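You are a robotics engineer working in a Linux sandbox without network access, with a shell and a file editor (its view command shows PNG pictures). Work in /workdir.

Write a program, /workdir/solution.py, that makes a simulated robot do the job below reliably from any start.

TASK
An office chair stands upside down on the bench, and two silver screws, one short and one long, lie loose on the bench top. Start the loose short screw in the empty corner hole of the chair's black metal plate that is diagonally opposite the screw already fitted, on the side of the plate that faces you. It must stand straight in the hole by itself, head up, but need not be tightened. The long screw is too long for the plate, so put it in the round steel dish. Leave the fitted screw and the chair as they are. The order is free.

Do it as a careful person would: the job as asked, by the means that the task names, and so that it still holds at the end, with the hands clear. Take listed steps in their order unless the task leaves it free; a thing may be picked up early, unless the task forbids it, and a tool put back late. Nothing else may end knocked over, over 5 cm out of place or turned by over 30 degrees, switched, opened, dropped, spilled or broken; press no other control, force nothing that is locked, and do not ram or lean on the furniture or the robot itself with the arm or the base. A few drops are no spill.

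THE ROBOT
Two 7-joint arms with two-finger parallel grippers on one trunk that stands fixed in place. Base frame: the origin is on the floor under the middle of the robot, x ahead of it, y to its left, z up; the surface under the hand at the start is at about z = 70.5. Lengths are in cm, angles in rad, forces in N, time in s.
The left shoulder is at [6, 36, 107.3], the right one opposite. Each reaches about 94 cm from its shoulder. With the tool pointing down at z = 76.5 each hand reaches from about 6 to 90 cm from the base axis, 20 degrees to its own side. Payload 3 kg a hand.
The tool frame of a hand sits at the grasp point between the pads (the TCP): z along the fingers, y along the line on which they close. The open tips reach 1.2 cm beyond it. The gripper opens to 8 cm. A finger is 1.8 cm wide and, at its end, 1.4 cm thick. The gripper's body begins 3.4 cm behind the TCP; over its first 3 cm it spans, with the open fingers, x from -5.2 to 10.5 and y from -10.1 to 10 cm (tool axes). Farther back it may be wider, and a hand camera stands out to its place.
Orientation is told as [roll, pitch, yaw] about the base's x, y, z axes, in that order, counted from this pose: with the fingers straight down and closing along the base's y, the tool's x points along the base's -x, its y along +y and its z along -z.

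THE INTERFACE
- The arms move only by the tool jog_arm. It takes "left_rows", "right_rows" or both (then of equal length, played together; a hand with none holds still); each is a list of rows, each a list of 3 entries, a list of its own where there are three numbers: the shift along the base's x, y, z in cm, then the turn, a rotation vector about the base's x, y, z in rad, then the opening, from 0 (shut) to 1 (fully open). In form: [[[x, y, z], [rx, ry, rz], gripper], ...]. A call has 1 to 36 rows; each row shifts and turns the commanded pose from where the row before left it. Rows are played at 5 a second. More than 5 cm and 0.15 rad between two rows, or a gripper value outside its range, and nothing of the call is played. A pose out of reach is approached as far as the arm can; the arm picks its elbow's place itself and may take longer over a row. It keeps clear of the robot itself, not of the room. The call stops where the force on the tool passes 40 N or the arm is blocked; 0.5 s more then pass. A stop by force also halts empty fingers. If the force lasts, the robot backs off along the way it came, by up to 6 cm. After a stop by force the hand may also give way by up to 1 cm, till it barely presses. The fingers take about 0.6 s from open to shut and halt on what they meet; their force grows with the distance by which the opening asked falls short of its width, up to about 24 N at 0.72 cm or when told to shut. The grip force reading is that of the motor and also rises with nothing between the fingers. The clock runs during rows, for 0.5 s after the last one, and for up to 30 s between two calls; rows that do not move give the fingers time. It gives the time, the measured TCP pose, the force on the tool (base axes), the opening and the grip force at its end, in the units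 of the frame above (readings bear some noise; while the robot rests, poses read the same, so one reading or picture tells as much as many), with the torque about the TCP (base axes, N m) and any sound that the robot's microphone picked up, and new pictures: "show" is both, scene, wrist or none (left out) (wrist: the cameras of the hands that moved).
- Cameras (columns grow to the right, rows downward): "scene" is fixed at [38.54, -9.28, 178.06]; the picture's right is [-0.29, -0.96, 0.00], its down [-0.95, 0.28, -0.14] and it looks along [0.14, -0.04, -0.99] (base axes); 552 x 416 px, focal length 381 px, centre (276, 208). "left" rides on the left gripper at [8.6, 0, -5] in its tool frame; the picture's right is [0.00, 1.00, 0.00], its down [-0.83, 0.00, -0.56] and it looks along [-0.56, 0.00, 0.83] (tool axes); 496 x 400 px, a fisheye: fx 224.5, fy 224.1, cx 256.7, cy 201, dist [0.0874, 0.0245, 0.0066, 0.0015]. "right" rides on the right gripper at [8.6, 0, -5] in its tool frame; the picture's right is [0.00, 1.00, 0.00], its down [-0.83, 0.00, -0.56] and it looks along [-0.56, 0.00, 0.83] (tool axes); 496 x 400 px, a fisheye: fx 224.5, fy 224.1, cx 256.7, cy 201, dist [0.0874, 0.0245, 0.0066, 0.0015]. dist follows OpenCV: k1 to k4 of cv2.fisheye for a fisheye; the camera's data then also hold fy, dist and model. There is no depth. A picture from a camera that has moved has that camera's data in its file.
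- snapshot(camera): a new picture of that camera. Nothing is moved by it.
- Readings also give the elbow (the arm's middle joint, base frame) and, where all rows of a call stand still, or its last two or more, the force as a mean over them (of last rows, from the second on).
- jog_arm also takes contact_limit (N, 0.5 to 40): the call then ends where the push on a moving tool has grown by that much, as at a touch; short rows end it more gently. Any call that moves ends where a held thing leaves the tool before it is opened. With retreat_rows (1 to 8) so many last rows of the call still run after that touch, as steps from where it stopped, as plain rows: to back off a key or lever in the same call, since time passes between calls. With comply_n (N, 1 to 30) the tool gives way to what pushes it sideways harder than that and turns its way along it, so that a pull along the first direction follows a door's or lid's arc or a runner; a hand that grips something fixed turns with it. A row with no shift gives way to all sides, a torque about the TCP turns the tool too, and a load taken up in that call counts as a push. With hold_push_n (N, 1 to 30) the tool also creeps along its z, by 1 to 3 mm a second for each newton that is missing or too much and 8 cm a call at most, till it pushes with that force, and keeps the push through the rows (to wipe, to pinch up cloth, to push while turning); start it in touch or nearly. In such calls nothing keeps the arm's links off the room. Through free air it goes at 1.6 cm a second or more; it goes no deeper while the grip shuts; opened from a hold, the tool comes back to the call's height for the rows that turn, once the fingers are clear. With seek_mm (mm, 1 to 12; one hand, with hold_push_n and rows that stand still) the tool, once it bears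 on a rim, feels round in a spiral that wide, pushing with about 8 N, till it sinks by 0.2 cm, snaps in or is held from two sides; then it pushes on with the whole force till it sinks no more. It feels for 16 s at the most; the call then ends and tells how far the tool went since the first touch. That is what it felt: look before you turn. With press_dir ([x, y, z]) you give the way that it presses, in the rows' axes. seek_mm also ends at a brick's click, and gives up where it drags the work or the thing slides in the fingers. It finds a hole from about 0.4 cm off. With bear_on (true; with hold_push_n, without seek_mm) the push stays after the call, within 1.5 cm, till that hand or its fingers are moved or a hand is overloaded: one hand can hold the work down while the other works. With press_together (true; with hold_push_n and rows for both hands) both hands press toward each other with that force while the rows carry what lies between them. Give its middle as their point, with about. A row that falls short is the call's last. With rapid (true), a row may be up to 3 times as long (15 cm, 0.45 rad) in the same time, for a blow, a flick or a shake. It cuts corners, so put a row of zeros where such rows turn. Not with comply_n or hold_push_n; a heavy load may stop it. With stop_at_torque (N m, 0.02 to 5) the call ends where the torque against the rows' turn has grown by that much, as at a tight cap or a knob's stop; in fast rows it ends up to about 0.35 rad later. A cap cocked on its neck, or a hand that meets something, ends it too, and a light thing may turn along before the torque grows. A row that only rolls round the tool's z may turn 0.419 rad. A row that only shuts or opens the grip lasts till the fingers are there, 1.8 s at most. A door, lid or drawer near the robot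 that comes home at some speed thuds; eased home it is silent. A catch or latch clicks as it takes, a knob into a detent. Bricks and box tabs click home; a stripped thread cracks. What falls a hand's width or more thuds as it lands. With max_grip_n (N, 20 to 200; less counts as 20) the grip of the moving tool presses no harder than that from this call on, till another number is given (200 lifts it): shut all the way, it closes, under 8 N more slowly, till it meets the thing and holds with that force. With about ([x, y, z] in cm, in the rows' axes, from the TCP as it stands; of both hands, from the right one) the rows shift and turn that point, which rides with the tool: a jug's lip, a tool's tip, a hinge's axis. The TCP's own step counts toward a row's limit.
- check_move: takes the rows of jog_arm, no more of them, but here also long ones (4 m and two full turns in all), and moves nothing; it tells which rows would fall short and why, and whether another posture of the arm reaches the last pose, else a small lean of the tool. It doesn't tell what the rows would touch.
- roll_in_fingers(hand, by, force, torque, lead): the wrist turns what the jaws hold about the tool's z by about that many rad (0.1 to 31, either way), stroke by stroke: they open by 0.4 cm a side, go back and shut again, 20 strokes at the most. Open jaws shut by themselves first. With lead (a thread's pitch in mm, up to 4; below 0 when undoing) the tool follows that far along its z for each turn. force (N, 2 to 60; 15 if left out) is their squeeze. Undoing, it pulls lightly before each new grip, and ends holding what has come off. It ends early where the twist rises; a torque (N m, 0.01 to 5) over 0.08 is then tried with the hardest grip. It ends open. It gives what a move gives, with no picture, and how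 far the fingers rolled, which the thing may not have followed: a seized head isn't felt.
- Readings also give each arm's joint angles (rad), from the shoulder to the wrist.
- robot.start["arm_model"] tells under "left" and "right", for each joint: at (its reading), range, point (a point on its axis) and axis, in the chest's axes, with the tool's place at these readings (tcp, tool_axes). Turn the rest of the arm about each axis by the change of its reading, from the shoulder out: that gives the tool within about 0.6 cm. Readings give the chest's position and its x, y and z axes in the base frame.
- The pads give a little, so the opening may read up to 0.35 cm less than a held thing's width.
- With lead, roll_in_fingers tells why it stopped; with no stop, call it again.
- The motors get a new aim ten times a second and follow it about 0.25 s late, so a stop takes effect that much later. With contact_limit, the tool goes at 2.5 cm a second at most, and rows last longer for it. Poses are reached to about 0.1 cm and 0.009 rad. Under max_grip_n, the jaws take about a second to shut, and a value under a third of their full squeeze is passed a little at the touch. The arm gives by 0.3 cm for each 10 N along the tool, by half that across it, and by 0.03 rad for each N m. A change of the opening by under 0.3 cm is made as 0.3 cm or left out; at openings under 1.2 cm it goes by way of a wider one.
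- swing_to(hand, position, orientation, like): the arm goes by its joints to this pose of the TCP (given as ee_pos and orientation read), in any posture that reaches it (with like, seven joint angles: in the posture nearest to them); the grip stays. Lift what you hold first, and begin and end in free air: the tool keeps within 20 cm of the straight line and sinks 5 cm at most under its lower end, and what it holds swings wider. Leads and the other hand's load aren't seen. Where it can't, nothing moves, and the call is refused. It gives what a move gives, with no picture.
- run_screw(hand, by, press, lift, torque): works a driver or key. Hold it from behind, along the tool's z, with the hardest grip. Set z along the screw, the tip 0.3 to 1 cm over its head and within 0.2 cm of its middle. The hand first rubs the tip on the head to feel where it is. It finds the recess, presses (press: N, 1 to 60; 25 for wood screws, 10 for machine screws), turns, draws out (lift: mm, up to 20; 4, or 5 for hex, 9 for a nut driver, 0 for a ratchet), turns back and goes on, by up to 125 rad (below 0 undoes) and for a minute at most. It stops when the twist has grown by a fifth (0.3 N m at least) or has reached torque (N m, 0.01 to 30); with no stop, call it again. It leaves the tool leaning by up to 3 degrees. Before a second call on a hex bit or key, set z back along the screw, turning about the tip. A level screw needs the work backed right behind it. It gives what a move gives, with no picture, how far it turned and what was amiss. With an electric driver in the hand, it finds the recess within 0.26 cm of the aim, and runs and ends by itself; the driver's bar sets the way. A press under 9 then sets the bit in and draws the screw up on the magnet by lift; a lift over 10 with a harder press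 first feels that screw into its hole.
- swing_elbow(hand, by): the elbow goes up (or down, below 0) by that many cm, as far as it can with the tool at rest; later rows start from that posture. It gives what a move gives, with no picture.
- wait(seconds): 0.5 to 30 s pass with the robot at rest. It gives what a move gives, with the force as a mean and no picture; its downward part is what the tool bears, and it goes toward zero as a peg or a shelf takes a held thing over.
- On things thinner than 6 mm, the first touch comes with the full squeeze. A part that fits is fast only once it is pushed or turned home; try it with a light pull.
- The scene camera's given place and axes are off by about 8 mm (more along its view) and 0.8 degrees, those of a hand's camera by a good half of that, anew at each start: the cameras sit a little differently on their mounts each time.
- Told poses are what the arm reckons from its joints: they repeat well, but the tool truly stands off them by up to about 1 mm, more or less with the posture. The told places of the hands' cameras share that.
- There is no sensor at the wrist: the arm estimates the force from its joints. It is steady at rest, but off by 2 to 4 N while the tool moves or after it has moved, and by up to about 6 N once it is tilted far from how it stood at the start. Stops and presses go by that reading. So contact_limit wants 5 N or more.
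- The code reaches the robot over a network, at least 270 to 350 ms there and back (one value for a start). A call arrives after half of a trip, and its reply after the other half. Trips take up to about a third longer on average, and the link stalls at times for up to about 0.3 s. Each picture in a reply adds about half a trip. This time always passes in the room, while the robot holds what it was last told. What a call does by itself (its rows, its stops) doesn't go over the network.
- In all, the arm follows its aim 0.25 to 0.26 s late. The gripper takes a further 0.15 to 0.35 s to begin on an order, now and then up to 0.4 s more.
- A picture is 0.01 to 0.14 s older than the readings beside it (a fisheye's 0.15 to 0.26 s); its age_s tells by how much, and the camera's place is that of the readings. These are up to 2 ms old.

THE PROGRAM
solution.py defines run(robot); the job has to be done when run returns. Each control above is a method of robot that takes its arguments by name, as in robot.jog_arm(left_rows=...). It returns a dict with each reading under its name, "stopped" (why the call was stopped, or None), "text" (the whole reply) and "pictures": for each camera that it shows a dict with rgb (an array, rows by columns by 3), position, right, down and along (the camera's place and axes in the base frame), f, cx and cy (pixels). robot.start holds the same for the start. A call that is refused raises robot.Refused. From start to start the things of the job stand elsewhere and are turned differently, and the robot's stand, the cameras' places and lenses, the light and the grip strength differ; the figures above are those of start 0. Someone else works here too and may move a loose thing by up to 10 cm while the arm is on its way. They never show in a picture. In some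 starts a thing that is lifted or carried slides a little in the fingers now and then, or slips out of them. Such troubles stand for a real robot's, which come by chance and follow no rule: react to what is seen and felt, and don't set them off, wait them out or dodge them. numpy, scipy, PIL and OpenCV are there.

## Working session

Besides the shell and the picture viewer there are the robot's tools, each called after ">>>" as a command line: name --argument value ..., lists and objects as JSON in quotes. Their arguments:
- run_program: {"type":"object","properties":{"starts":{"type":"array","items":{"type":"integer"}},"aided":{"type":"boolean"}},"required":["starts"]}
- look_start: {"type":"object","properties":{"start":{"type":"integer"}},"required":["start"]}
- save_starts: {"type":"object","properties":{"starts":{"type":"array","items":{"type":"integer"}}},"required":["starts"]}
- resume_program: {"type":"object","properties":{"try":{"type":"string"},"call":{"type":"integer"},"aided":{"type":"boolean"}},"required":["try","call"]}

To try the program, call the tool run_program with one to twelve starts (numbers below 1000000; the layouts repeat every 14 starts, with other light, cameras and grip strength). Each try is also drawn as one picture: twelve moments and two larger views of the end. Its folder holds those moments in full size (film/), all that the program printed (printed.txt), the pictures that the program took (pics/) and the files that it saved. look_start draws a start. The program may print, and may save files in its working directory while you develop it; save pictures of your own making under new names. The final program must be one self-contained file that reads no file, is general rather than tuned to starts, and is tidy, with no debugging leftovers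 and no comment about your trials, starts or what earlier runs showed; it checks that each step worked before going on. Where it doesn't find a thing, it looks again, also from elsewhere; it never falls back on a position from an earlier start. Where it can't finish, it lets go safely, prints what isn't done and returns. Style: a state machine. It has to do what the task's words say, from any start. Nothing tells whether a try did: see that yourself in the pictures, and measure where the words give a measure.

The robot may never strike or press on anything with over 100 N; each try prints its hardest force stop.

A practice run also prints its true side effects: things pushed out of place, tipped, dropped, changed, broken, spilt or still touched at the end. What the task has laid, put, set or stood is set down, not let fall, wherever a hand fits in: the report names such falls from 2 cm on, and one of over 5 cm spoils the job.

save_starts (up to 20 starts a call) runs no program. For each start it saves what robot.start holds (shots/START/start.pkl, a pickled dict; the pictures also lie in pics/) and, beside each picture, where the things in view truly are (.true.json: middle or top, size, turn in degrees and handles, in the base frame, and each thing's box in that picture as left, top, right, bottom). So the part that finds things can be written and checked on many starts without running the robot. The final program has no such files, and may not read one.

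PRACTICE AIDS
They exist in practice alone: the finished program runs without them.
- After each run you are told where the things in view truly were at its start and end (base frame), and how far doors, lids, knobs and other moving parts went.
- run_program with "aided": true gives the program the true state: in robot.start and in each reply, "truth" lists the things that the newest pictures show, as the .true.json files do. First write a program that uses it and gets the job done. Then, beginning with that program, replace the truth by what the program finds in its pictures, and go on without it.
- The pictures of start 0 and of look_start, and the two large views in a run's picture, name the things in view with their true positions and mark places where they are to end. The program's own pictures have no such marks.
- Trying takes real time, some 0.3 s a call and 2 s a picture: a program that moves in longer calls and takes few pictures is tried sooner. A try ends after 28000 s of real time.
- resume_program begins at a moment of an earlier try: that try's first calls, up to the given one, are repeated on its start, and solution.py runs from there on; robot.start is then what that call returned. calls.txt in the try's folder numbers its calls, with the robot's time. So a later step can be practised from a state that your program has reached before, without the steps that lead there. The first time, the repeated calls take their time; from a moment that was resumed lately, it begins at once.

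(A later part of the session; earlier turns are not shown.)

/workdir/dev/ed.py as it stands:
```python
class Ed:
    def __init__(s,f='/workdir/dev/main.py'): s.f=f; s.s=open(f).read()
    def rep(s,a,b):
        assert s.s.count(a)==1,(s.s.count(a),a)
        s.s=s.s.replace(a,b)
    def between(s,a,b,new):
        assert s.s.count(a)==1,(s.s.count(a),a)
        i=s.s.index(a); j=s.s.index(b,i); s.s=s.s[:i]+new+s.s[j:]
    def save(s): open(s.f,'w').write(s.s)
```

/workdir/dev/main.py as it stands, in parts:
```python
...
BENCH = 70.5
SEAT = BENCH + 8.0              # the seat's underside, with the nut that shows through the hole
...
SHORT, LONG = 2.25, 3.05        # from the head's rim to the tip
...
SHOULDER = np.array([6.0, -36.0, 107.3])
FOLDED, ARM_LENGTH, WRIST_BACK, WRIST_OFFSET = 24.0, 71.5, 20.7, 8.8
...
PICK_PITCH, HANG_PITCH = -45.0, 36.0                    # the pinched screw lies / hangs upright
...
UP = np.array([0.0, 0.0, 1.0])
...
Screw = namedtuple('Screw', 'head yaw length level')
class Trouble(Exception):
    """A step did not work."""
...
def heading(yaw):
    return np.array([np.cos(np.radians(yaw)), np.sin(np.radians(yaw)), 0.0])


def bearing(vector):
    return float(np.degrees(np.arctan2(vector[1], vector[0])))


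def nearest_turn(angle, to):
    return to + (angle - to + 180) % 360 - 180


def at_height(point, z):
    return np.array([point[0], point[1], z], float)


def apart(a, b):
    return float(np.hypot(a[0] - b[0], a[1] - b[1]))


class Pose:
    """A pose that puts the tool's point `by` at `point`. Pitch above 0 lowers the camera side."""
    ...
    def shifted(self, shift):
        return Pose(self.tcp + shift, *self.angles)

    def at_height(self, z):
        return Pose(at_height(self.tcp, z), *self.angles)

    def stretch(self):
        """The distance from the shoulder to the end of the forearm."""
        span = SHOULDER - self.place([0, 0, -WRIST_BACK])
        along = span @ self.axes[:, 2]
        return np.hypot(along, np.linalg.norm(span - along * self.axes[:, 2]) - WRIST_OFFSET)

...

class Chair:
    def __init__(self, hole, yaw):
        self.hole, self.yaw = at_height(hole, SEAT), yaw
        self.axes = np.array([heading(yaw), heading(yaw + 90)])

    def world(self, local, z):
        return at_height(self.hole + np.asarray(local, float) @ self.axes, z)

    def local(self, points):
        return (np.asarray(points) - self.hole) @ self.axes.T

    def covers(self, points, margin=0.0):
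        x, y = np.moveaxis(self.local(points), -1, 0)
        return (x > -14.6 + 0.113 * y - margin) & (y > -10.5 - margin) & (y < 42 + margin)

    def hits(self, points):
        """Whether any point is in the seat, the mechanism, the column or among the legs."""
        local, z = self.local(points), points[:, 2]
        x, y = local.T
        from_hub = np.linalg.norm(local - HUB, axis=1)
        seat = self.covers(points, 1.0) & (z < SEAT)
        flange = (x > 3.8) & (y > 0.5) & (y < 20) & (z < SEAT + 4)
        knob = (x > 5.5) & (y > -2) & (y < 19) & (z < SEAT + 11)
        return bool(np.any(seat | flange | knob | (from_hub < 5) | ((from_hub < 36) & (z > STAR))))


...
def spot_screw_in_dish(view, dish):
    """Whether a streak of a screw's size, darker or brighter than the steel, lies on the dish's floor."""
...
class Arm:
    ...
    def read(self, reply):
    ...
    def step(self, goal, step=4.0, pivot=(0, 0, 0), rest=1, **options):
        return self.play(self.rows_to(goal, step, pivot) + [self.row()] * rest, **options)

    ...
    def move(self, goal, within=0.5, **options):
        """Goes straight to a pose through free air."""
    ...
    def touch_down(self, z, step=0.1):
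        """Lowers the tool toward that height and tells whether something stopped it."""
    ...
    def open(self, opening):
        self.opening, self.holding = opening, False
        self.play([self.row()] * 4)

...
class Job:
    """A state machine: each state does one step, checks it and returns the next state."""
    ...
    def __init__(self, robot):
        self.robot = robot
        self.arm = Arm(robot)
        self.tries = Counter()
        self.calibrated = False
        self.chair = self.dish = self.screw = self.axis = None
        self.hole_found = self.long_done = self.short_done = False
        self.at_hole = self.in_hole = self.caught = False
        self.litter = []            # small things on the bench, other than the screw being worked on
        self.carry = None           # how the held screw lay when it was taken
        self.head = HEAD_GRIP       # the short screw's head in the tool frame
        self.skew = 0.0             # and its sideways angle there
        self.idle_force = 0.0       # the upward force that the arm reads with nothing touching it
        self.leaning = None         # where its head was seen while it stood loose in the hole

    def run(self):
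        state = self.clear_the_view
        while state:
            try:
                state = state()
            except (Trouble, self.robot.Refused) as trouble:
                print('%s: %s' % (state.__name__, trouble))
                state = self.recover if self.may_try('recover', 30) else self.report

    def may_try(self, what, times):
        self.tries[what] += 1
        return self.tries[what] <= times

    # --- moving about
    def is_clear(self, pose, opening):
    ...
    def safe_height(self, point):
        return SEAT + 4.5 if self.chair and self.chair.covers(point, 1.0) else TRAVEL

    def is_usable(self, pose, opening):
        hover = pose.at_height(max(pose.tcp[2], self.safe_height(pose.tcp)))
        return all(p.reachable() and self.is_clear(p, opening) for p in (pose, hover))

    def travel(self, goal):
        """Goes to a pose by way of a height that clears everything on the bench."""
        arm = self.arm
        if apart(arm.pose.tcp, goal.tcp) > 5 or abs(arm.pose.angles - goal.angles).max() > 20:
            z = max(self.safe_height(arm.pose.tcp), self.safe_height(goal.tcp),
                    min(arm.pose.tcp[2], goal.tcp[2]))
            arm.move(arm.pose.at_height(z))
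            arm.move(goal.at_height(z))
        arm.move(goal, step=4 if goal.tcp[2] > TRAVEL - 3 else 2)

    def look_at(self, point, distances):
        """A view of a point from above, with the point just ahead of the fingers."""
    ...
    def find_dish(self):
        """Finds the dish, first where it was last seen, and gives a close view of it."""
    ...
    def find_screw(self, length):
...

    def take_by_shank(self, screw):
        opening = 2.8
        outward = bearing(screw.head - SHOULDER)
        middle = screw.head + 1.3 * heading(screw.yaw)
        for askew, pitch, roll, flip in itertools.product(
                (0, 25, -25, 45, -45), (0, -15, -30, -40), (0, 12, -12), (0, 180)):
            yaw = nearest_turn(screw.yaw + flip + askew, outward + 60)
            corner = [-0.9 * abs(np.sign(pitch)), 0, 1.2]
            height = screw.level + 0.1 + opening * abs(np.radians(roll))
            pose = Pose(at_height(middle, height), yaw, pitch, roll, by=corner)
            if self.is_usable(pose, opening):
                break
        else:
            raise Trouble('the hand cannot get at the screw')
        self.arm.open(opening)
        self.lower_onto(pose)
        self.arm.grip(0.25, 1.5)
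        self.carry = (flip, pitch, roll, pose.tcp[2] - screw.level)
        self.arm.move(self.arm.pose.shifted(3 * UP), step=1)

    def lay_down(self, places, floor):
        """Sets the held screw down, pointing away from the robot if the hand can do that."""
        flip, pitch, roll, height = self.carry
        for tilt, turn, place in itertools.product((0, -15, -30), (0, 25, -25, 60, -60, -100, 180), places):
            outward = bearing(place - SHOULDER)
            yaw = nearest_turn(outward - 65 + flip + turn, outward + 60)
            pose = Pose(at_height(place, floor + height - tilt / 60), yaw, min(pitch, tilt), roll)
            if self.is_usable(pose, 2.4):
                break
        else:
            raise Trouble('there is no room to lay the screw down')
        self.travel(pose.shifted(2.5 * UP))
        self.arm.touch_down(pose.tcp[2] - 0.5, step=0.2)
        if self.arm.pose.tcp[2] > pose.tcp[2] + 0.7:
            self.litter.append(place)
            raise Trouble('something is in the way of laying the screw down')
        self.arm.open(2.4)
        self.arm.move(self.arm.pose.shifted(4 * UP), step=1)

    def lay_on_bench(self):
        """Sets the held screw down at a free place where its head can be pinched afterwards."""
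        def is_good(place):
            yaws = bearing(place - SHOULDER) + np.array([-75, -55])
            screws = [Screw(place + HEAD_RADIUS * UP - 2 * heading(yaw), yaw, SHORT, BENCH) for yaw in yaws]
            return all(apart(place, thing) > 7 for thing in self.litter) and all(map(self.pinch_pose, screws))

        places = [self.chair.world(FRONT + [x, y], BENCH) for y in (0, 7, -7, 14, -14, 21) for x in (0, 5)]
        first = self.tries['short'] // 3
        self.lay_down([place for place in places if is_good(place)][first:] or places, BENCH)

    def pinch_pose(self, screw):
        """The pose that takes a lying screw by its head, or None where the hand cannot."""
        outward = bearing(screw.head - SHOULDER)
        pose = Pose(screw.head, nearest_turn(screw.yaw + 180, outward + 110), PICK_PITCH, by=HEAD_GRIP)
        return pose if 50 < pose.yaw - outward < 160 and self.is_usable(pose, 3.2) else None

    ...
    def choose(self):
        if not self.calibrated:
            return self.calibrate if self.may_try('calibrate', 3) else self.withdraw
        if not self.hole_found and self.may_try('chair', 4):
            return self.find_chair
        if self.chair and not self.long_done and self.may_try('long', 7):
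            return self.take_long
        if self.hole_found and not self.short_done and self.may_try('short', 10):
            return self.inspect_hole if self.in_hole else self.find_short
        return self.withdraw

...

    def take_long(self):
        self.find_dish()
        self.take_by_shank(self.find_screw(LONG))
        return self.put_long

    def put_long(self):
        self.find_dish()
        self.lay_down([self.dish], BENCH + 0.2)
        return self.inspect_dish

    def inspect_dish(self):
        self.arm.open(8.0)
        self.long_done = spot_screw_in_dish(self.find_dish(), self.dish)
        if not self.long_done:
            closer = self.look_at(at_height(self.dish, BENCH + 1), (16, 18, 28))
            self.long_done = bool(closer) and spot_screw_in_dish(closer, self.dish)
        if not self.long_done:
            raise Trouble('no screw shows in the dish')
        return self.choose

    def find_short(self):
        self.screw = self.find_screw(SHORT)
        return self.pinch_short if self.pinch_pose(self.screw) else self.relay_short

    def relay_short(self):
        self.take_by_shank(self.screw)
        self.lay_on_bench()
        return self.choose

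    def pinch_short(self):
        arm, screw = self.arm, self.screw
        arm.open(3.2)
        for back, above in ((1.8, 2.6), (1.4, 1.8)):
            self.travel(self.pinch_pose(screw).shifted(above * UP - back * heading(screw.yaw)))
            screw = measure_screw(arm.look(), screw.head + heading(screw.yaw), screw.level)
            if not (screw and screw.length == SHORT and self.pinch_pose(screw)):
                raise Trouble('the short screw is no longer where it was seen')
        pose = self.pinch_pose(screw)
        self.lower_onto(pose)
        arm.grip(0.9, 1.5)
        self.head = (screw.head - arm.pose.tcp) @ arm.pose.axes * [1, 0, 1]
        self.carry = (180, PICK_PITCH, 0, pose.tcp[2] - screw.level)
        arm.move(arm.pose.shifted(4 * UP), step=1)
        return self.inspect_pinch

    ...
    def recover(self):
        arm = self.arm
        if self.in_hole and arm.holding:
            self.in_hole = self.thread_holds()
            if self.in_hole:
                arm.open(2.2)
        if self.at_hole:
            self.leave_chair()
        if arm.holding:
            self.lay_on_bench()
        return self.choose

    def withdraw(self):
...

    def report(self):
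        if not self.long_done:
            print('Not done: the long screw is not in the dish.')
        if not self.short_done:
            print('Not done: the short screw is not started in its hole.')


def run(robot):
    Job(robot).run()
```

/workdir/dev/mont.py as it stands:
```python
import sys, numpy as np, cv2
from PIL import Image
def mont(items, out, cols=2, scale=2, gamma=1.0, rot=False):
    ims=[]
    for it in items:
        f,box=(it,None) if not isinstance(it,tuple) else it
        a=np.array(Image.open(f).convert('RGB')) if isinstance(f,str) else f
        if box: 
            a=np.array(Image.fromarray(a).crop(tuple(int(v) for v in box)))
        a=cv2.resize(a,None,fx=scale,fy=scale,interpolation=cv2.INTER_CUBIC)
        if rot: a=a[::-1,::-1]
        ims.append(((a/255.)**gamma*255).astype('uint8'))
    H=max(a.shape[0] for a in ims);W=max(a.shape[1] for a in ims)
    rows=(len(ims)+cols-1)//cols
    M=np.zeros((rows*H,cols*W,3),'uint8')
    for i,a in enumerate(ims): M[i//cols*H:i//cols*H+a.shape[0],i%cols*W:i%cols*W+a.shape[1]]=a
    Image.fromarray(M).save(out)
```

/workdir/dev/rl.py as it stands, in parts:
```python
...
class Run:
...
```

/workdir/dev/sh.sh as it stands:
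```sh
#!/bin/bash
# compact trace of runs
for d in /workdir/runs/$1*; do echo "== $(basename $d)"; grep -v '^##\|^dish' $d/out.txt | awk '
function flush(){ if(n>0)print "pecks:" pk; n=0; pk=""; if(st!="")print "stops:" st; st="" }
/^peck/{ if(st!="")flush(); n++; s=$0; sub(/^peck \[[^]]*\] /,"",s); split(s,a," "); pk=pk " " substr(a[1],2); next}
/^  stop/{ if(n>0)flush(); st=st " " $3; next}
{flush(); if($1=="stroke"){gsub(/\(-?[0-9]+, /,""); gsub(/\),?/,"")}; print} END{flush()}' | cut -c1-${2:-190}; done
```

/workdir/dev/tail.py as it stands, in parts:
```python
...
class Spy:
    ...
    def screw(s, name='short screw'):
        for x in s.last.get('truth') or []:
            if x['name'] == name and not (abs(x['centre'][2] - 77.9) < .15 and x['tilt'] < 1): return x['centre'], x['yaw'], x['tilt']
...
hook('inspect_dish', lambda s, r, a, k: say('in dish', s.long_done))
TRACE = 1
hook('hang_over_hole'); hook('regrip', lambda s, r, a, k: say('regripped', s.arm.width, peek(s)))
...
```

>>> run_program --starts '[15,20,3]' --aided true

```text
start 15: the program ran to its end; ended at 597 s after 347 calls; force stops 0; side effects: none; picture: runs/043_start15/film.png
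truly, at the start (base frame, cm): short screw middle [48.9, 3.6, 71.0], turned -90.0 degrees; near right plate hole top [80.5, 1.1, 78.0], turned -90.0 degrees; long screw middle [48.5, 17.6, 71.0], turned -90.0 degrees; screw dish middle [33.6, -27.8, 71.8], turned -72.0 degrees; castor middle [58.0, 8.6, 116.7], turned -90.0 degrees; stubby screwdriver middle [52.8, -35.9, 72.1], turned 87.0 degrees; gas lift middle [87.9, 12.5, 106.1], slid to -0.0 (shut -10.0, open 0.0); five-star base middle [87.9, 12.5, 112.1], turned to -0.0 degrees (shut 0.0, open 360.0); tilt housing middle [88.1, 11.8, 84.0], turned to -0.0 degrees (shut 0.0, open 12.0); castor socket middle [80.7, -16.6, 113.5], turned to 0.0 degrees (shut 0.0, open 360.0); red screwdriver middle [83.8, 29.0, 80.0], turned -175.0 degrees; tilt mechanism middle [87.8, 13.1, 80.3], turned -78.0 degrees; tension knob middle [89.5, 5.2, 85.2], turned to 360.0 degrees (shut 0.0, open 1440.0); chair seat middle [89.4, 14.2, 74.5], turned -90.0 degrees; height lever middle [96.9, 17.0, 84.5], turned to -0.0 degrees (shut 0.0, open 12.0)
truly, at the end (base frame, cm): short screw middle [80.4, 1.1, 79.2], turned 128.0 degrees; near right plate hole top [80.4, 1.1, 78.0], turned -90.0 degrees; long screw middle [35.2, -36.2, 71.4], turned 22.0 degrees; screw dish middle [34.8, -36.5, 71.8], turned -72.0 degrees; stubby screwdriver middle [52.8, -35.9, 72.1], turned 87.0 degrees; castor middle [58.0, 8.6, 116.6], turned -90.0 degrees
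truly, parts that move: gas lift slides from -100 (shut) to 0 (open) mm: -0 at the start, -0.5 to -0 on the way, -0.5 at the end; five-star base turns from 0 (shut) to 360 (open) degrees: -0 at the start, -0 to -0 on the way, -0 at the end; tilt housing turns from 0 (shut) to 12 (open) degrees: -0 at the start, -0 to -0 on the way, -0 at the end; castor socket turns from 0 (shut) to 360 (open) degrees: 0 at the start, 0 to 0 on the way, 0 at the end; tension knob turns from 0 (shut) to 1440 (open) degrees: 360 at the start, 360 to 360 on the way, 360 at the end; height lever turns from 0 (shut) to 12 (open) degrees: -0 at the start, -0 to -0 on the way, -0 at the end; sticky roll turns from 0 (shut) to 360 (open) degrees: 0 at the start, 0 to 0 on the way, 0 at the end
start_thread: released on purpose [1 lines]

start 20: the program ran to its end; ended at 643 s after 379 calls; force stops 0; side effects: none; picture: runs/043_start20/film.png
truly, at the start (base frame, cm): short screw middle [48.9, -1.4, 71.0], turned -90.0 degrees; near right plate hole top [80.5, -3.9, 78.0], turned -90.0 degrees; long screw middle [48.5, 12.6, 71.0], turned -90.0 degrees; screw dish middle [30.0, -10.2, 71.8], turned 164.0 degrees; castor middle [58.0, 3.6, 116.7], turned -90.0 degrees; castor socket middle [80.7, -21.6, 113.5], turned to 0.0 degrees (shut 0.0, open 360.0); stubby screwdriver middle [52.8, -40.9, 72.1], turned 87.0 degrees; gas lift middle [87.9, 7.5, 106.1], slid to -0.0 (shut -10.0, open 0.0); five-star base middle [87.9, 7.5, 112.1], turned to -0.0 degrees (shut 0.0, open 360.0)
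truly, at the end (base frame, cm): short screw middle [80.4, -3.9, 79.2], turned 111.0 degrees; near right plate hole top [80.4, -3.9, 78.0], turned -90.0 degrees; long screw middle [30.4, -10.2, 71.4], turned 47.0 degrees; screw dish middle [30.0, -10.2, 71.8], turned 164.0 degrees; stubby screwdriver middle [52.8, -40.9, 72.1], turned 87.0 degrees; castor middle [58.0, 3.6, 116.6], turned -90.0 degrees
truly, parts that move: castor socket turns from 0 (shut) to 360 (open) degrees: 0 at the start, 0 to 0 on the way, -0 at the end; gas lift slides from -100 (shut) to 0 (open) mm: -0 at the start, -0.5 to -0 on the way, -0.5 at the end; five-star base turns from 0 (shut) to 360 (open) degrees: -0 at the start, -0 to -0 on the way, 0 at the end; tilt housing turns from 0 (shut) to 12 (open) degrees: -0 at the start, -0 to -0 on the way, -0 at the end; tension knob turns from 0 (shut) to 1440 (open) degrees: 360 at the start, 360 to 360 on the way, 360 at the end; height lever turns from 0 (shut) to 12 (open) degrees: -0 at the start, -0 to -0 on the way, -0 at the end
start_thread: released on purpose [1 lines]

start 3: the program ran to its end; ended at 573 s after 334 calls; force stops 0; side effects: none; picture: runs/043_start3/film.png
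truly, at the start (base frame, cm): short screw middle [53.9, 3.6, 71.0], turned -90.0 degrees; near right plate hole top [85.5, 1.1, 78.0], turned -90.0 degrees; long screw middle [53.5, 17.6, 71.0], turned -90.0 degrees; screw dish middle [42.0, -29.6, 71.8], turned -150.0 degrees; castor middle [63.0, 8.6, 116.7], turned -90.0 degrees; stubby screwdriver middle [57.7, -35.9, 72.1], turned 87.0 degrees; castor socket middle [85.7, -16.7, 113.5], turned to 0.0 degrees (shut 0.0, open 360.0); gas lift middle [92.9, 12.5, 106.1], slid to -0.0 (shut -10.0, open 0.0); five-star base middle [92.9, 12.5, 112.1], turned to -0.0 degrees (shut 0.0, open 360.0); lint roller middle [68.5, -62.1, 73.1], turned -86.0 degrees
truly, at the end (base frame, cm): short screw middle [85.5, 1.1, 79.2], turned 129.0 degrees; near right plate hole top [85.5, 1.1, 78.0], turned -90.0 degrees; long screw middle [42.0, -29.5, 71.4], turned -122.0 degrees; screw dish middle [42.0, -29.6, 71.8], turned -150.0 degrees; stubby screwdriver middle [57.7, -35.9, 72.1], turned 87.0 degrees
truly, parts that move: castor socket turns from 0 (shut) to 360 (open) degrees: 0 at the start, 0 to 0 on the way, -0 at the end; gas lift slides from -100 (shut) to 0 (open) mm: -0 at the start, -0.5 to -0 on the way, -0.5 at the end; five-star base turns from 0 (shut) to 360 (open) degrees: -0 at the start, -0 to -0 on the way, 0 at the end; tension knob turns from 0 (shut) to 1440 (open) degrees: 360 at the start, 360 to 360 on the way, 360 at the end; tilt housing turns from 0 (shut) to 12 (open) degrees: -0 at the start, -0 to -0 on the way, -0 at the end; height lever turns from 0 (shut) to 12 (open) degrees: -0 at the start, -0 to -0 on the way, -0 at the end
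start_thread: released on purpose [1 lines]
```

```bash
/workdir/dev/sh.sh 043
```

```text
== 043_start15
hole [80.48  1.08 78.5 ] 11.78 [ 8.78  0.11 -4.86]
screw [47.26 18.2  71.15] 337.65 3.05 70.50
in dish True
screw [48.08  4.14 71.15] 330.96 2.25 70.50
pinch [-0.47 -0.    0.78] 1.72 1.17 ([48.9, 3.6, 75.0], -90.0, 81) [48.06  4.06 75.14]
pecks: 8.88 8.56 8.08
inspected False [80.43  0.96 80.25] ([80.4, 1.1, 79.3], -169.0, 2)
holds False [0.3 0.4 0. ] ([80.4, 1.1, 79.3], -169.0, 2)
regripped 1.17 ([80.4, 1.1, 79.3], -169.0, 2)
stops: -0.62 0.45 0.46 -0.19 -0.51 0.51
upright [-0.01 -0.  ] 0.03 ([80.5, 1.1, 79.4], 174.0, 4)
stroke z 80.13 idle -0.64 [1, 1, 3, 0, 2, 2, 1, 1, 2, 0, 1]
holds True [-5.3 -1.9  2.8] ([80.5, 1.1, 79.3], 137.0, 1)
holds True [ 0.7 -3.3  5.8] ([80.4, 1.1, 79.2], 128.0, 0)
inspected True [80.43  0.96 80.25] ([80.4, 1.1, 79.2], 128.0, 0)
== 043_start20
hole [80.45 -3.91 78.5 ] 11.82 [ 9.3   0.08 -5.58]
screw [47.2  13.17 71.15] 336.44 3.05 70.50
in dish True
screw [48.14 -0.9  71.15] 328.32 2.25 70.50
screw [47.42  7.28 71.15] 334.46 2.25 70.50
pinch [-0.41 -0.    0.89] 0.86 1.15 ([48.3, 6.9, 75.0], -79.0, 80) [47.42  7.15 75.12]
pecks: 8.78 8.46 7.95
inspected False [80.35 -3.77 80.25] ([80.4, -3.7, 79.3], -171.0, 13)
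holds False [-1.4 -1.6  0.6] ([80.6, -3.9, 79.3], -166.0, 6)
regripped 1.15 ([80.6, -3.9, 79.3], -166.0, 6)
stops: -0.79 0.24 0.23 -0.74
upright [-0.03 -0.01] 0.22 ([80.5, -3.9, 79.3], 176.0, 3)
stroke z 80.22 idle -0.01 [1, 2, 2, 2, 0, 1, 2, 2, 4, 0, 1]
holds True [-2.1 -2.9  6.2] ([80.4, -3.9, 79.3], 135.0, 0)
holds True [-3.1 -4.9 -1.1] ([80.5, -3.9, 79.2], 110.0, 1)
inspected True [80.35 -3.77 80.25] ([80.4, -3.9, 79.2], 111.0, 0)
== 043_start3
hole [85.45  1.04 78.5 ] 12.01 [ 8.25 -0.22 -4.73]
screw [52.2  18.15 71.15] 338.48 3.05 70.50
in dish True
screw [53.08  4.03 71.15] 330.75 2.25 70.50
pinch [-0.47 -0.    0.86] -1.02 1.17 ([53.9, 3.6, 74.9], -91.0, 81) [53.09  4.01 75.07]
pecks: 8.81 8.01
inspected False [85.79  0.76 80.25] ([85.7, 0.9, 79.3], -170.0, 14)
holds False [ 0.1 -1.5  2.2] ([85.6, 1.2, 79.3], -162.0, 7)
regripped 1.17 ([85.6, 1.2, 79.3], -162.0, 7)
stops: -0.52 0.50 0.51 -0.46
upright [0. 0.] -0.01 ([85.5, 1.1, 79.3], 172.0, 1)
stroke z 80.10 idle 2.16 [1, 1, 2, 3, 2, 2, 3, 2, 2, 1, 0]
holds True [-5.5 -6.7  3.4] ([85.5, 1.1, 79.3], 135.0, 1)
holds True [-3.  -9.8 11.2] ([85.5, 1.1, 79.2], 129.0, 1)
inspected True [85.79  0.76 80.25] ([85.5, 1.1, 79.2], 129.0, 0)
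```

```bash
cd /workdir/dev && python - <<'E'
from ed import Ed
e=Ed()
e.between('    def run(self):','    def may_try','''    def run(self):
        state = self.clear_the_view
        while state:
            try:
                state = state()
            except (Trouble, self.robot.Refused, ValueError, IndexError) as trouble:
                print('%s: %s' % (state.__name__, trouble))
                if self.may_try('recover', 30):
                    state = self.recover
                else:
                    state = self.let_go if self.may_try('let go', 2) else self.report

''')
e.rep('''        if self.arm.pose.tcp[2] > pose.tcp[2] + 0.7:
            self.litter.append(place)
            raise Trouble('something is in the way of laying the screw down')
        self.arm.open(2.4)
        self.arm.move(self.arm.pose.shifted(4 * UP), step=1)
''','''        if self.arm.pose.tcp[2] < pose.tcp[2] + 0.7:
            self.arm.open(2.4)
        self.arm.move(self.arm.pose.shifted(4 * UP), step=1)
        if self.arm.holding:
            raise Trouble('something is in the way of laying the screw down')
''')
e.rep('''        first = self.tries['short'] // 3
        self.lay_down([place for place in places if is_good(place)][first:] or places, BENCH)
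''','''        places = [place for place in places if is_good(place)] or places
        first = self.tries['recover'] % len(places)
        self.lay_down(places[first:] + places[:first], BENCH)
''')
e.rep("            return self.take_long\n","            return self.inspect_dish\n")
e.between('    def take_long(self):','    def find_short(self):','''    def inspect_dish(self):
        self.arm.open(8.0)
        view = self.find_dish()
        if not self.long_taken:
            return self.take_long
        if not spot_screw_in_dish(view, self.dish):
            closer = self.look_at(at_height(self.dish, BENCH + 1), (17, 28))
            if not (closer and spot_screw_in_dish(closer, self.dish)):
                return self.take_long
        self.long_done = True
        return self.choose

    def take_long(self):
        self.take_by_shank(self.find_screw(LONG))
        self.long_taken = True
        return self.put_long

    def put_long(self):
        self.find_dish()
        self.lay_down([self.dish], BENCH + 0.2)
        return self.choose

''')
e.rep("self.hole_found = self.long_done = self.short_done = False","self.hole_found = self.long_taken = self.long_done = self.short_done = False")
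e.rep("self.may_try('long', 7)","self.may_try('long', 9)")
e.rep("self.may_try('short', 10)","self.may_try('short', 12)")
e.rep('''        if arm.holding:
            self.lay_on_bench()
        return self.choose
''','''        if arm.holding and self.screw.length == LONG and self.may_try('put', 2):
            return self.put_long
        if arm.holding:
            self.lay_on_bench()
        return self.choose
''')
e.rep('''        self.take_by_shank(self.find_screw(LONG))
''','''        self.screw = self.find_screw(LONG)
        self.take_by_shank(self.screw)
''')
e.rep('''    def report(self):''','''    def let_go(self):
        """Sets down what is still held, right where the hand is."""
        arm = self.arm
        if arm.holding:
            arm.touch_down(BENCH + 0.7, step=0.4)
            arm.open(2.4)
        arm.step(arm.pose.at_height(max(arm.pose.tcp[2], SEAT + 5)), step=1)
        return self.report

    def report(self):''')
e.between('    def take_by_shank(self','        self.arm.open(opening)\n        self.lower_onto','''    def shank_pose(self, screw, opening):
        """A pose that takes a lying screw by its shank, and by how much the hand is turned from it."""
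        outward = bearing(screw.head - SHOULDER)
        middle = screw.head + 1.3 * heading(screw.yaw)
        for askew, pitch, roll, flip in itertools.product(
                (0, 25, -25, 45, -45), (0, -15, -30, -40), (0, 12, -12), (0, 180)):
            yaw = nearest_turn(screw.yaw + flip + askew, outward + 60)
            corner = [-0.9 * abs(np.sign(pitch)), 0, 1.2]
            height = screw.level + 0.1 + opening * abs(np.radians(roll))
            pose = Pose(at_height(middle, height), yaw, pitch, roll, by=corner)
            if self.is_usable(pose, opening):
                return pose, flip
        raise Trouble('the hand cannot get at the screw')

    def take_by_shank(self, screw):
        opening = 2.8
        pose, flip = self.shank_pose(screw, opening)
''')
e.rep("self.carry = (flip, pitch, roll, pose.tcp[2] - screw.level)","self.carry = (flip, pose.pitch, pose.roll, pose.tcp[2] - screw.level)")
e.save()
E
cat > feas.py <<'E'
from rl import *
import itertools, collections
R=Run('043_start3')
class Rob: start=R.L[0][1]; Refused=KeyError
class Done(Exception): pass
def job(hole,dish):
    j=M.Job(Rob); j.chair=M.Chair([*hole,0],12); j.dish=np.array([*dish,70.5])
    def travel(p): raise Done(p)
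    j.travel=travel; return j
def ok(f):
    try: f(); return False
    except Done as d: return d.args[0]
    except M.Trouble: return False
import json,glob
LAY=[((85.5,1.1),(36.5,-28.1)),((80.5,1.1),(33.6,-27.8)),((80.4,-8.9),(35.4,-20.5)),((85.5,1.1),(42,-29.6)),((85.4,-8.9),(38.8,-27.3)),((80.5,6.1),(38.8,-26.8)),((80.4,-3.9),(30,-10.2)),((85.5,1.1),(69.8,-21.9))]
rng=np.random.default_rng(0); C=collections.Counter()
for hole,dish in LAY:
    for k in range(40):
        a=rng.uniform(0,360); d=rng.uniform(5,10)*M.heading(a)[:2]
        for name,off,yaw,L in (('short',(-32.3,3),-30,M.SHORT),('long',(-33.3,17),-23,M.LONG)):
            j=job(hole,dish); p=np.array(hole)+off+d
            if M.apart(p,dish)<9.5: continue
            s=M.Screw(np.array([*p,71.15]),yaw+(rng.uniform(-180,180) if k%2 else 0),L,70.5); C[name]+=1
            if not ok(lambda:j.look_at(s.head,(18,14))): print('no look',name,hole,dish,p.round())
            if name=='short' and j.pinch_pose(s): C['direct']+=1; continue
            try: pose,flip=j.shank_pose(s,2.8)
            except M.Trouble: print('no grasp',name,hole,dish,p.round(),round(s.yaw),j.chair.local(s.head).round()); continue
            j.carry=(flip,pose.pitch,pose.roll,pose.tcp[2]-70.5)
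            if name=='long':
                if not ok(lambda:j.lay_down([j.dish],70.7)): print('no put',hole,dish,j.carry)
            else:
                q=ok(j.lay_on_bench)
                s2=q and M.Screw(M.at_height(q.tcp-1.3*M.heading(q.yaw-flip),71.15),q.yaw-flip,L,70.5)
                if not q or not j.pinch_pose(s2): C['relay not pinchable',flip]+=1
        j=job(hole,np.array(dish)+d)
        if j.chair.covers(j.dish,7): continue
        if not ok(lambda:j.look_at(M.at_height(j.dish,71.5),(22,26,19))): print('no dish look',hole,j.dish.round())
        for carry in ((0,0,0,1.3),(180,0,0,1.3)):
            j.carry=carry
            if not ok(lambda:j.lay_down([j.dish],70.7)): print('no put',hole,j.dish.round(),carry)
print(C)
E
time python feas.py
```

```text
no put (85.5, 1.1) (36.5, -28.1) (180, np.float64(-30.0), np.float64(-12.0), np.float64(2.1431178540638314))
no put (85.5, 1.1) (36.5, -28.1) (0, np.float64(-30.0), np.float64(-12.0), np.float64(2.1431178540638314))
no put (80.5, 1.1) [ 26. -30.  70.] (0, 0, 0, 1.3)
no put (80.5, 1.1) [ 26. -30.  70.] (180, 0, 0, 1.3)
no put (80.5, 1.1) (33.6, -27.8) (0, np.float64(-30.0), np.float64(-12.0), np.float64(2.1431178540638314))
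no put (80.5, 1.1) [ 24. -27.  70.] (0, 0, 0, 1.3)
no put (80.5, 1.1) [ 24. -27.  70.] (180, 0, 0, 1.3)
no put (80.5, 1.1) [ 26. -31.  70.] (180, 0, 0, 1.3)
no put (80.5, 1.1) (33.6, -27.8) (0, np.float64(-30.0), np.float64(-12.0), np.float64(2.1431178540638314))
no put (80.5, 1.1) [ 27. -32.  70.] (180, 0, 0, 1.3)
no put (80.5, 1.1) (33.6, -27.8) (180, np.float64(-30.0), np.float64(-12.0), np.float64(2.1431178540638314))
no put (80.4, -8.9) (35.4, -20.5) (180, np.float64(-30.0), np.float64(-12.0), np.float64(2.1431178540638314))
no put (80.4, -8.9) (35.4, -20.5) (180, np.float64(-30.0), np.float64(-12.0), np.float64(2.1431178540638314))
no put (80.4, -8.9) (35.4, -20.5) (0, np.float64(-30.0), np.float64(-12.0), np.float64(2.1431178540638314))
no put (80.4, -8.9) (35.4, -20.5) (0, np.float64(-40.0), np.float64(-12.0), np.float64(2.1514631119575256))
no put (80.4, -8.9) (35.4, -20.5) (180, np.float64(-30.0), np.float64(-12.0), np.float64(2.1431178540638314))
no put (85.5, 1.1) (42, -29.6) (180, np.float64(-30.0), np.float64(-12.0), np.float64(2.1431178540638314))
no put (85.4, -8.9) (38.8, -27.3) (180, np.float64(-30.0), np.float64(-12.0), np.float64(2.1431178540638314))
no put (80.4, -3.9) (30, -10.2) (180, np.float64(-30.0), np.float64(-12.0), np.float64(2.1431178540638314))
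no put (80.4, -3.9) (30, -10.2) (180, np.float64(-30.0), np.float64(-12.0), np.float64(2.1431178540638314))
no put (80.4, -3.9) (30, -10.2) (180, np.float64(-30.0), np.float64(-12.0), np.float64(2.1431178540638314))
no put (80.4, -3.9) (30, -10.2) (0, np.float64(-40.0), np.float64(-12.0), np.float64(2.1514631119575256))
Counter({'short': 320, 'long': 320, 'direct': 189})
real	0m3.341s
user	0m3.386s
sys	0m0.094s
```

```bash
cd /workdir/dev && python - <<'E'
from ed import Ed
e=Ed()
e.rep('''class Chair:
''','''def low_pose(point, floor, yaw, pitch, roll, opening):
    """The pose with the fingers' lowest corner just over the floor at that point."""
    height = floor + 0.1 + opening * abs(np.radians(roll))
    return Pose(at_height(point, height), yaw, pitch, roll, by=[-0.9 if pitch < -1 else 0, 0, 1.2])


class Chair:
''')
e.rep('''            corner = [-0.9 * abs(np.sign(pitch)), 0, 1.2]
            height = screw.level + 0.1 + opening * abs(np.radians(roll))
            pose = Pose(at_height(middle, height), yaw, pitch, roll, by=corner)
''','''            pose = low_pose(middle, screw.level, yaw, pitch, roll, opening)
''')
e.rep("self.carry = (flip, pose.pitch, pose.roll, pose.tcp[2] - screw.level)","self.carry = (flip, pose.pitch)")
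e.rep("self.carry = (180, PICK_PITCH, 0, pose.tcp[2] - screw.level)","self.carry = (180, PICK_PITCH)")
e.between("        flip, pitch, roll, height = self.carry","            if self.is_usable(pose, 2.4)","""        flip, level = self.carry
        pitches = sorted({level, 0, -10, -20, -30}, key=lambda pitch: abs(pitch - level))
        for pitch, turn, place in itertools.product(pitches, (0, 25, -25, 60, -60, -100, 180), places):
            outward = bearing(place - SHOULDER)
            yaw = nearest_turn(outward - 65 + flip + turn, outward + 60)
            pose = low_pose(place, floor, yaw, pitch, 0, 2.4)
""")
e.rep("if self.arm.pose.tcp[2] < pose.tcp[2] + 0.7:","if self.arm.pose.tcp[2] < pose.tcp[2] + 1.0:")
e.rep("self.lay_down([self.dish], BENCH + 0.2)","self.lay_down([self.dish, self.dish + 2 * heading(bearing(self.dish - SHOULDER))], BENCH + 0.2)")
e.rep("# how the held screw lay when it was taken","# the hand's turn from the held screw, and its pitch when that lay level")
e.save()
f=Ed('/workdir/dev/feas.py')
f.rep("j.carry=(flip,pose.pitch,pose.roll,pose.tcp[2]-70.5)","j.carry=(flip,pose.pitch)")
f.rep("((0,0,0,1.3),(180,0,0,1.3))","((0,0),(180,0))")
f.s=f.s.replace("j.lay_down([j.dish],70.7)","j.lay_down([j.dish,j.dish+2*M.heading(M.bearing(j.dish-M.SHOULDER))],70.7)")
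f.save()
E
python feas.py; cd ..; cat dev/main.py dev/tail.py > solution.py; sed -i 's/^TRACE = 1$/TRACE = 0/' solution.py; python -c "import solution"
```

```text
no put (85.5, 1.1) [ 27. -31.  70.] (0, 0)
no put (85.5, 1.1) [ 27. -31.  70.] (180, 0)
no put (85.5, 1.1) [ 27. -27.  70.] (0, 0)
no put (85.5, 1.1) [ 27. -27.  70.] (180, 0)
no put (80.5, 1.1) [ 26. -30.  70.] (0, 0)
no put (80.5, 1.1) [ 26. -30.  70.] (180, 0)
no put (80.5, 1.1) [ 24. -27.  70.] (0, 0)
no put (80.5, 1.1) [ 24. -27.  70.] (180, 0)
no put (80.5, 1.1) [ 29. -36.  70.] (0, 0)
no put (80.5, 1.1) [ 29. -36.  70.] (180, 0)
no put (80.5, 1.1) [ 26. -31.  70.] (0, 0)
no put (80.5, 1.1) [ 26. -31.  70.] (180, 0)
no put (80.5, 1.1) [ 28. -29.  70.] (180, 0)
no put (80.5, 1.1) [ 27. -32.  70.] (0, 0)
no put (80.5, 1.1) [ 27. -32.  70.] (180, 0)
Counter({'short': 320, 'long': 320, 'direct': 189})
```

```bash
cd /workdir/dev && cat > t10.py <<'E'
exec(open('feas.py').read().split('import json')[0])
for dish in ((29,-36),(27,-30),(24,-27),(22,-12)):
    j=job((80.5,1.1),dish); out=M.bearing(j.dish-M.SHOULDER); print(dish,'outward %.0f'%out)
    for pitch in (0,-10,-20,-30,10,20):
        o=[]
        for rel in (-65,-30,0,30,60,115,150):
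            p=M.low_pose(j.dish+2*M.heading(out),70.7,out+rel,pitch,0,2.4); h=p.at_height(80.5)
            o.append('%d:%.0f/%.0f%s'%(rel,p.stretch(),h.stretch(),'' if j.is_clear(p,2.4) else 'x'))
        print('  ',pitch,' '.join(o))
E
python t10.py
```

```text
(29, -36) outward 0
   0 -65:22/17 -30:22/17 0:22/17 30:22/17 60:22/17 115:22/17 150:22/17
   -10 -65:22/18 -30:23/20 0:23/20 30:23/20 60:23/19 115:21/17x 150:21/16x
   -20 -65:24/21 -30:26/23 0:27/24 30:26/23 60:24/21 115:21/16x 150:21/15x
   -30 -65:26/23x -30:29/27x 0:30/28x 30:29/27x 60:27/24x 115:21/16x 150:21/14x
   10 -65:21/16 -30:21/15 0:21/15 30:21/15 60:21/16 115:23/19 150:24/20
   20 -65:21/16 -30:21/14 0:21/14 30:21/14 60:21/16 115:25/21 150:27/24
(27, -30) outward 16
   0 -65:21/16 -30:21/16 0:21/16 30:21/16 60:21/16 115:21/16 150:21/16
   -10 -65:22/17 -30:22/18 0:22/19 30:22/18 60:22/18 115:21/16x 150:20/15x
   -20 -65:23/20 -30:25/22 0:26/23 30:25/22 60:23/20 115:20/15x 150:20/14x
   -30 -65:25/22x -30:28/26x 0:29/27x 30:28/26x 60:26/23x 115:21/15x 150:20/14x
   10 -65:21/15 -30:20/14 0:20/14 30:20/14 60:20/15 115:22/18 150:23/19
   20 -65:21/15 -30:20/13 0:21/13 30:20/13 60:20/15 115:24/20 150:26/23
(24, -27) outward 27
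   0 -65:20/15 -30:20/15 0:20/15 30:20/15 60:20/15 115:20/15 150:20/15
   -10 -65:20/16 -30:21/17 0:21/17 30:21/17 60:20/16 115:19/14x 150:19/13x
   -20 -65:22/18 -30:24/20 0:24/21 30:24/20 60:22/18 115:19/14x 150:19/13x
   -30 -65:24/21x -30:27/24x 0:28/25x 30:27/24x 60:25/21x 115:20/14x 150:19/12x
   10 -65:19/14 -30:19/13 0:19/13 30:19/13 60:19/14 115:21/16 150:22/18
   20 -65:19/14 -30:19/12 0:20/12 30:19/12 60:19/13 115:22/18 150:24/21
(22, -12) outward 56
   0 -65:26/23 -30:26/23 0:26/23 30:26/23 60:26/23 115:26/23 150:26/23
   -10 -65:27/24 -30:28/25 0:28/26 30:28/25 60:27/24 115:26/22x 150:25/21x
   -20 -65:29/26 -30:31/29 0:32/30 30:31/29 60:29/27 115:26/21x 150:25/19x
   -30 -65:31/29x -30:35/33x 0:36/34x 30:35/33x 60:32/29x 115:26/21x 150:24/19x
   10 -65:26/22 -30:25/20 0:25/20 30:25/20 60:26/22 115:28/25 150:29/26
   20 -65:26/21 -30:24/19 0:24/18 30:24/19 60:25/21 115:30/27 150:32/30
```

```bash
cd /workdir/dev && python - <<'E'
from ed import Ed
e=Ed()
e.rep('''    def stretch(self):''','''    def hovering(self, z):
        """The pose at that height, moved away from the shoulder if the arm cannot fold so far."""
        outward = heading(bearing(self.tcp - SHOULDER))
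        poses = [self.at_height(z).shifted(out * outward) for out in range(9)]
        return next((pose for pose in poses if pose.stretch() > FOLDED), poses[0])

    def stretch(self):''')
e.rep("hover = pose.at_height(max(pose.tcp[2], self.safe_height(pose.tcp)))","hover = pose.hovering(max(pose.tcp[2], self.safe_height(pose.tcp)))")
e.rep('''            arm.move(arm.pose.at_height(z))
            arm.move(goal.at_height(z))''','''            arm.move(arm.pose.hovering(z))
            arm.move(goal.hovering(z))''')
e.save()
E
python feas.py; cd ..; cat dev/main.py dev/tail.py > solution.py; sed -i 's/^TRACE = 1$/TRACE = 0/' solution.py; python -c "import solution"
```

```text
no put (80.5, 1.1) [ 24. -27.  70.] (0, 0)
no put (80.5, 1.1) [ 24. -27.  70.] (180, 0)
Counter({'short': 320, 'long': 320, 'direct': 189})
```

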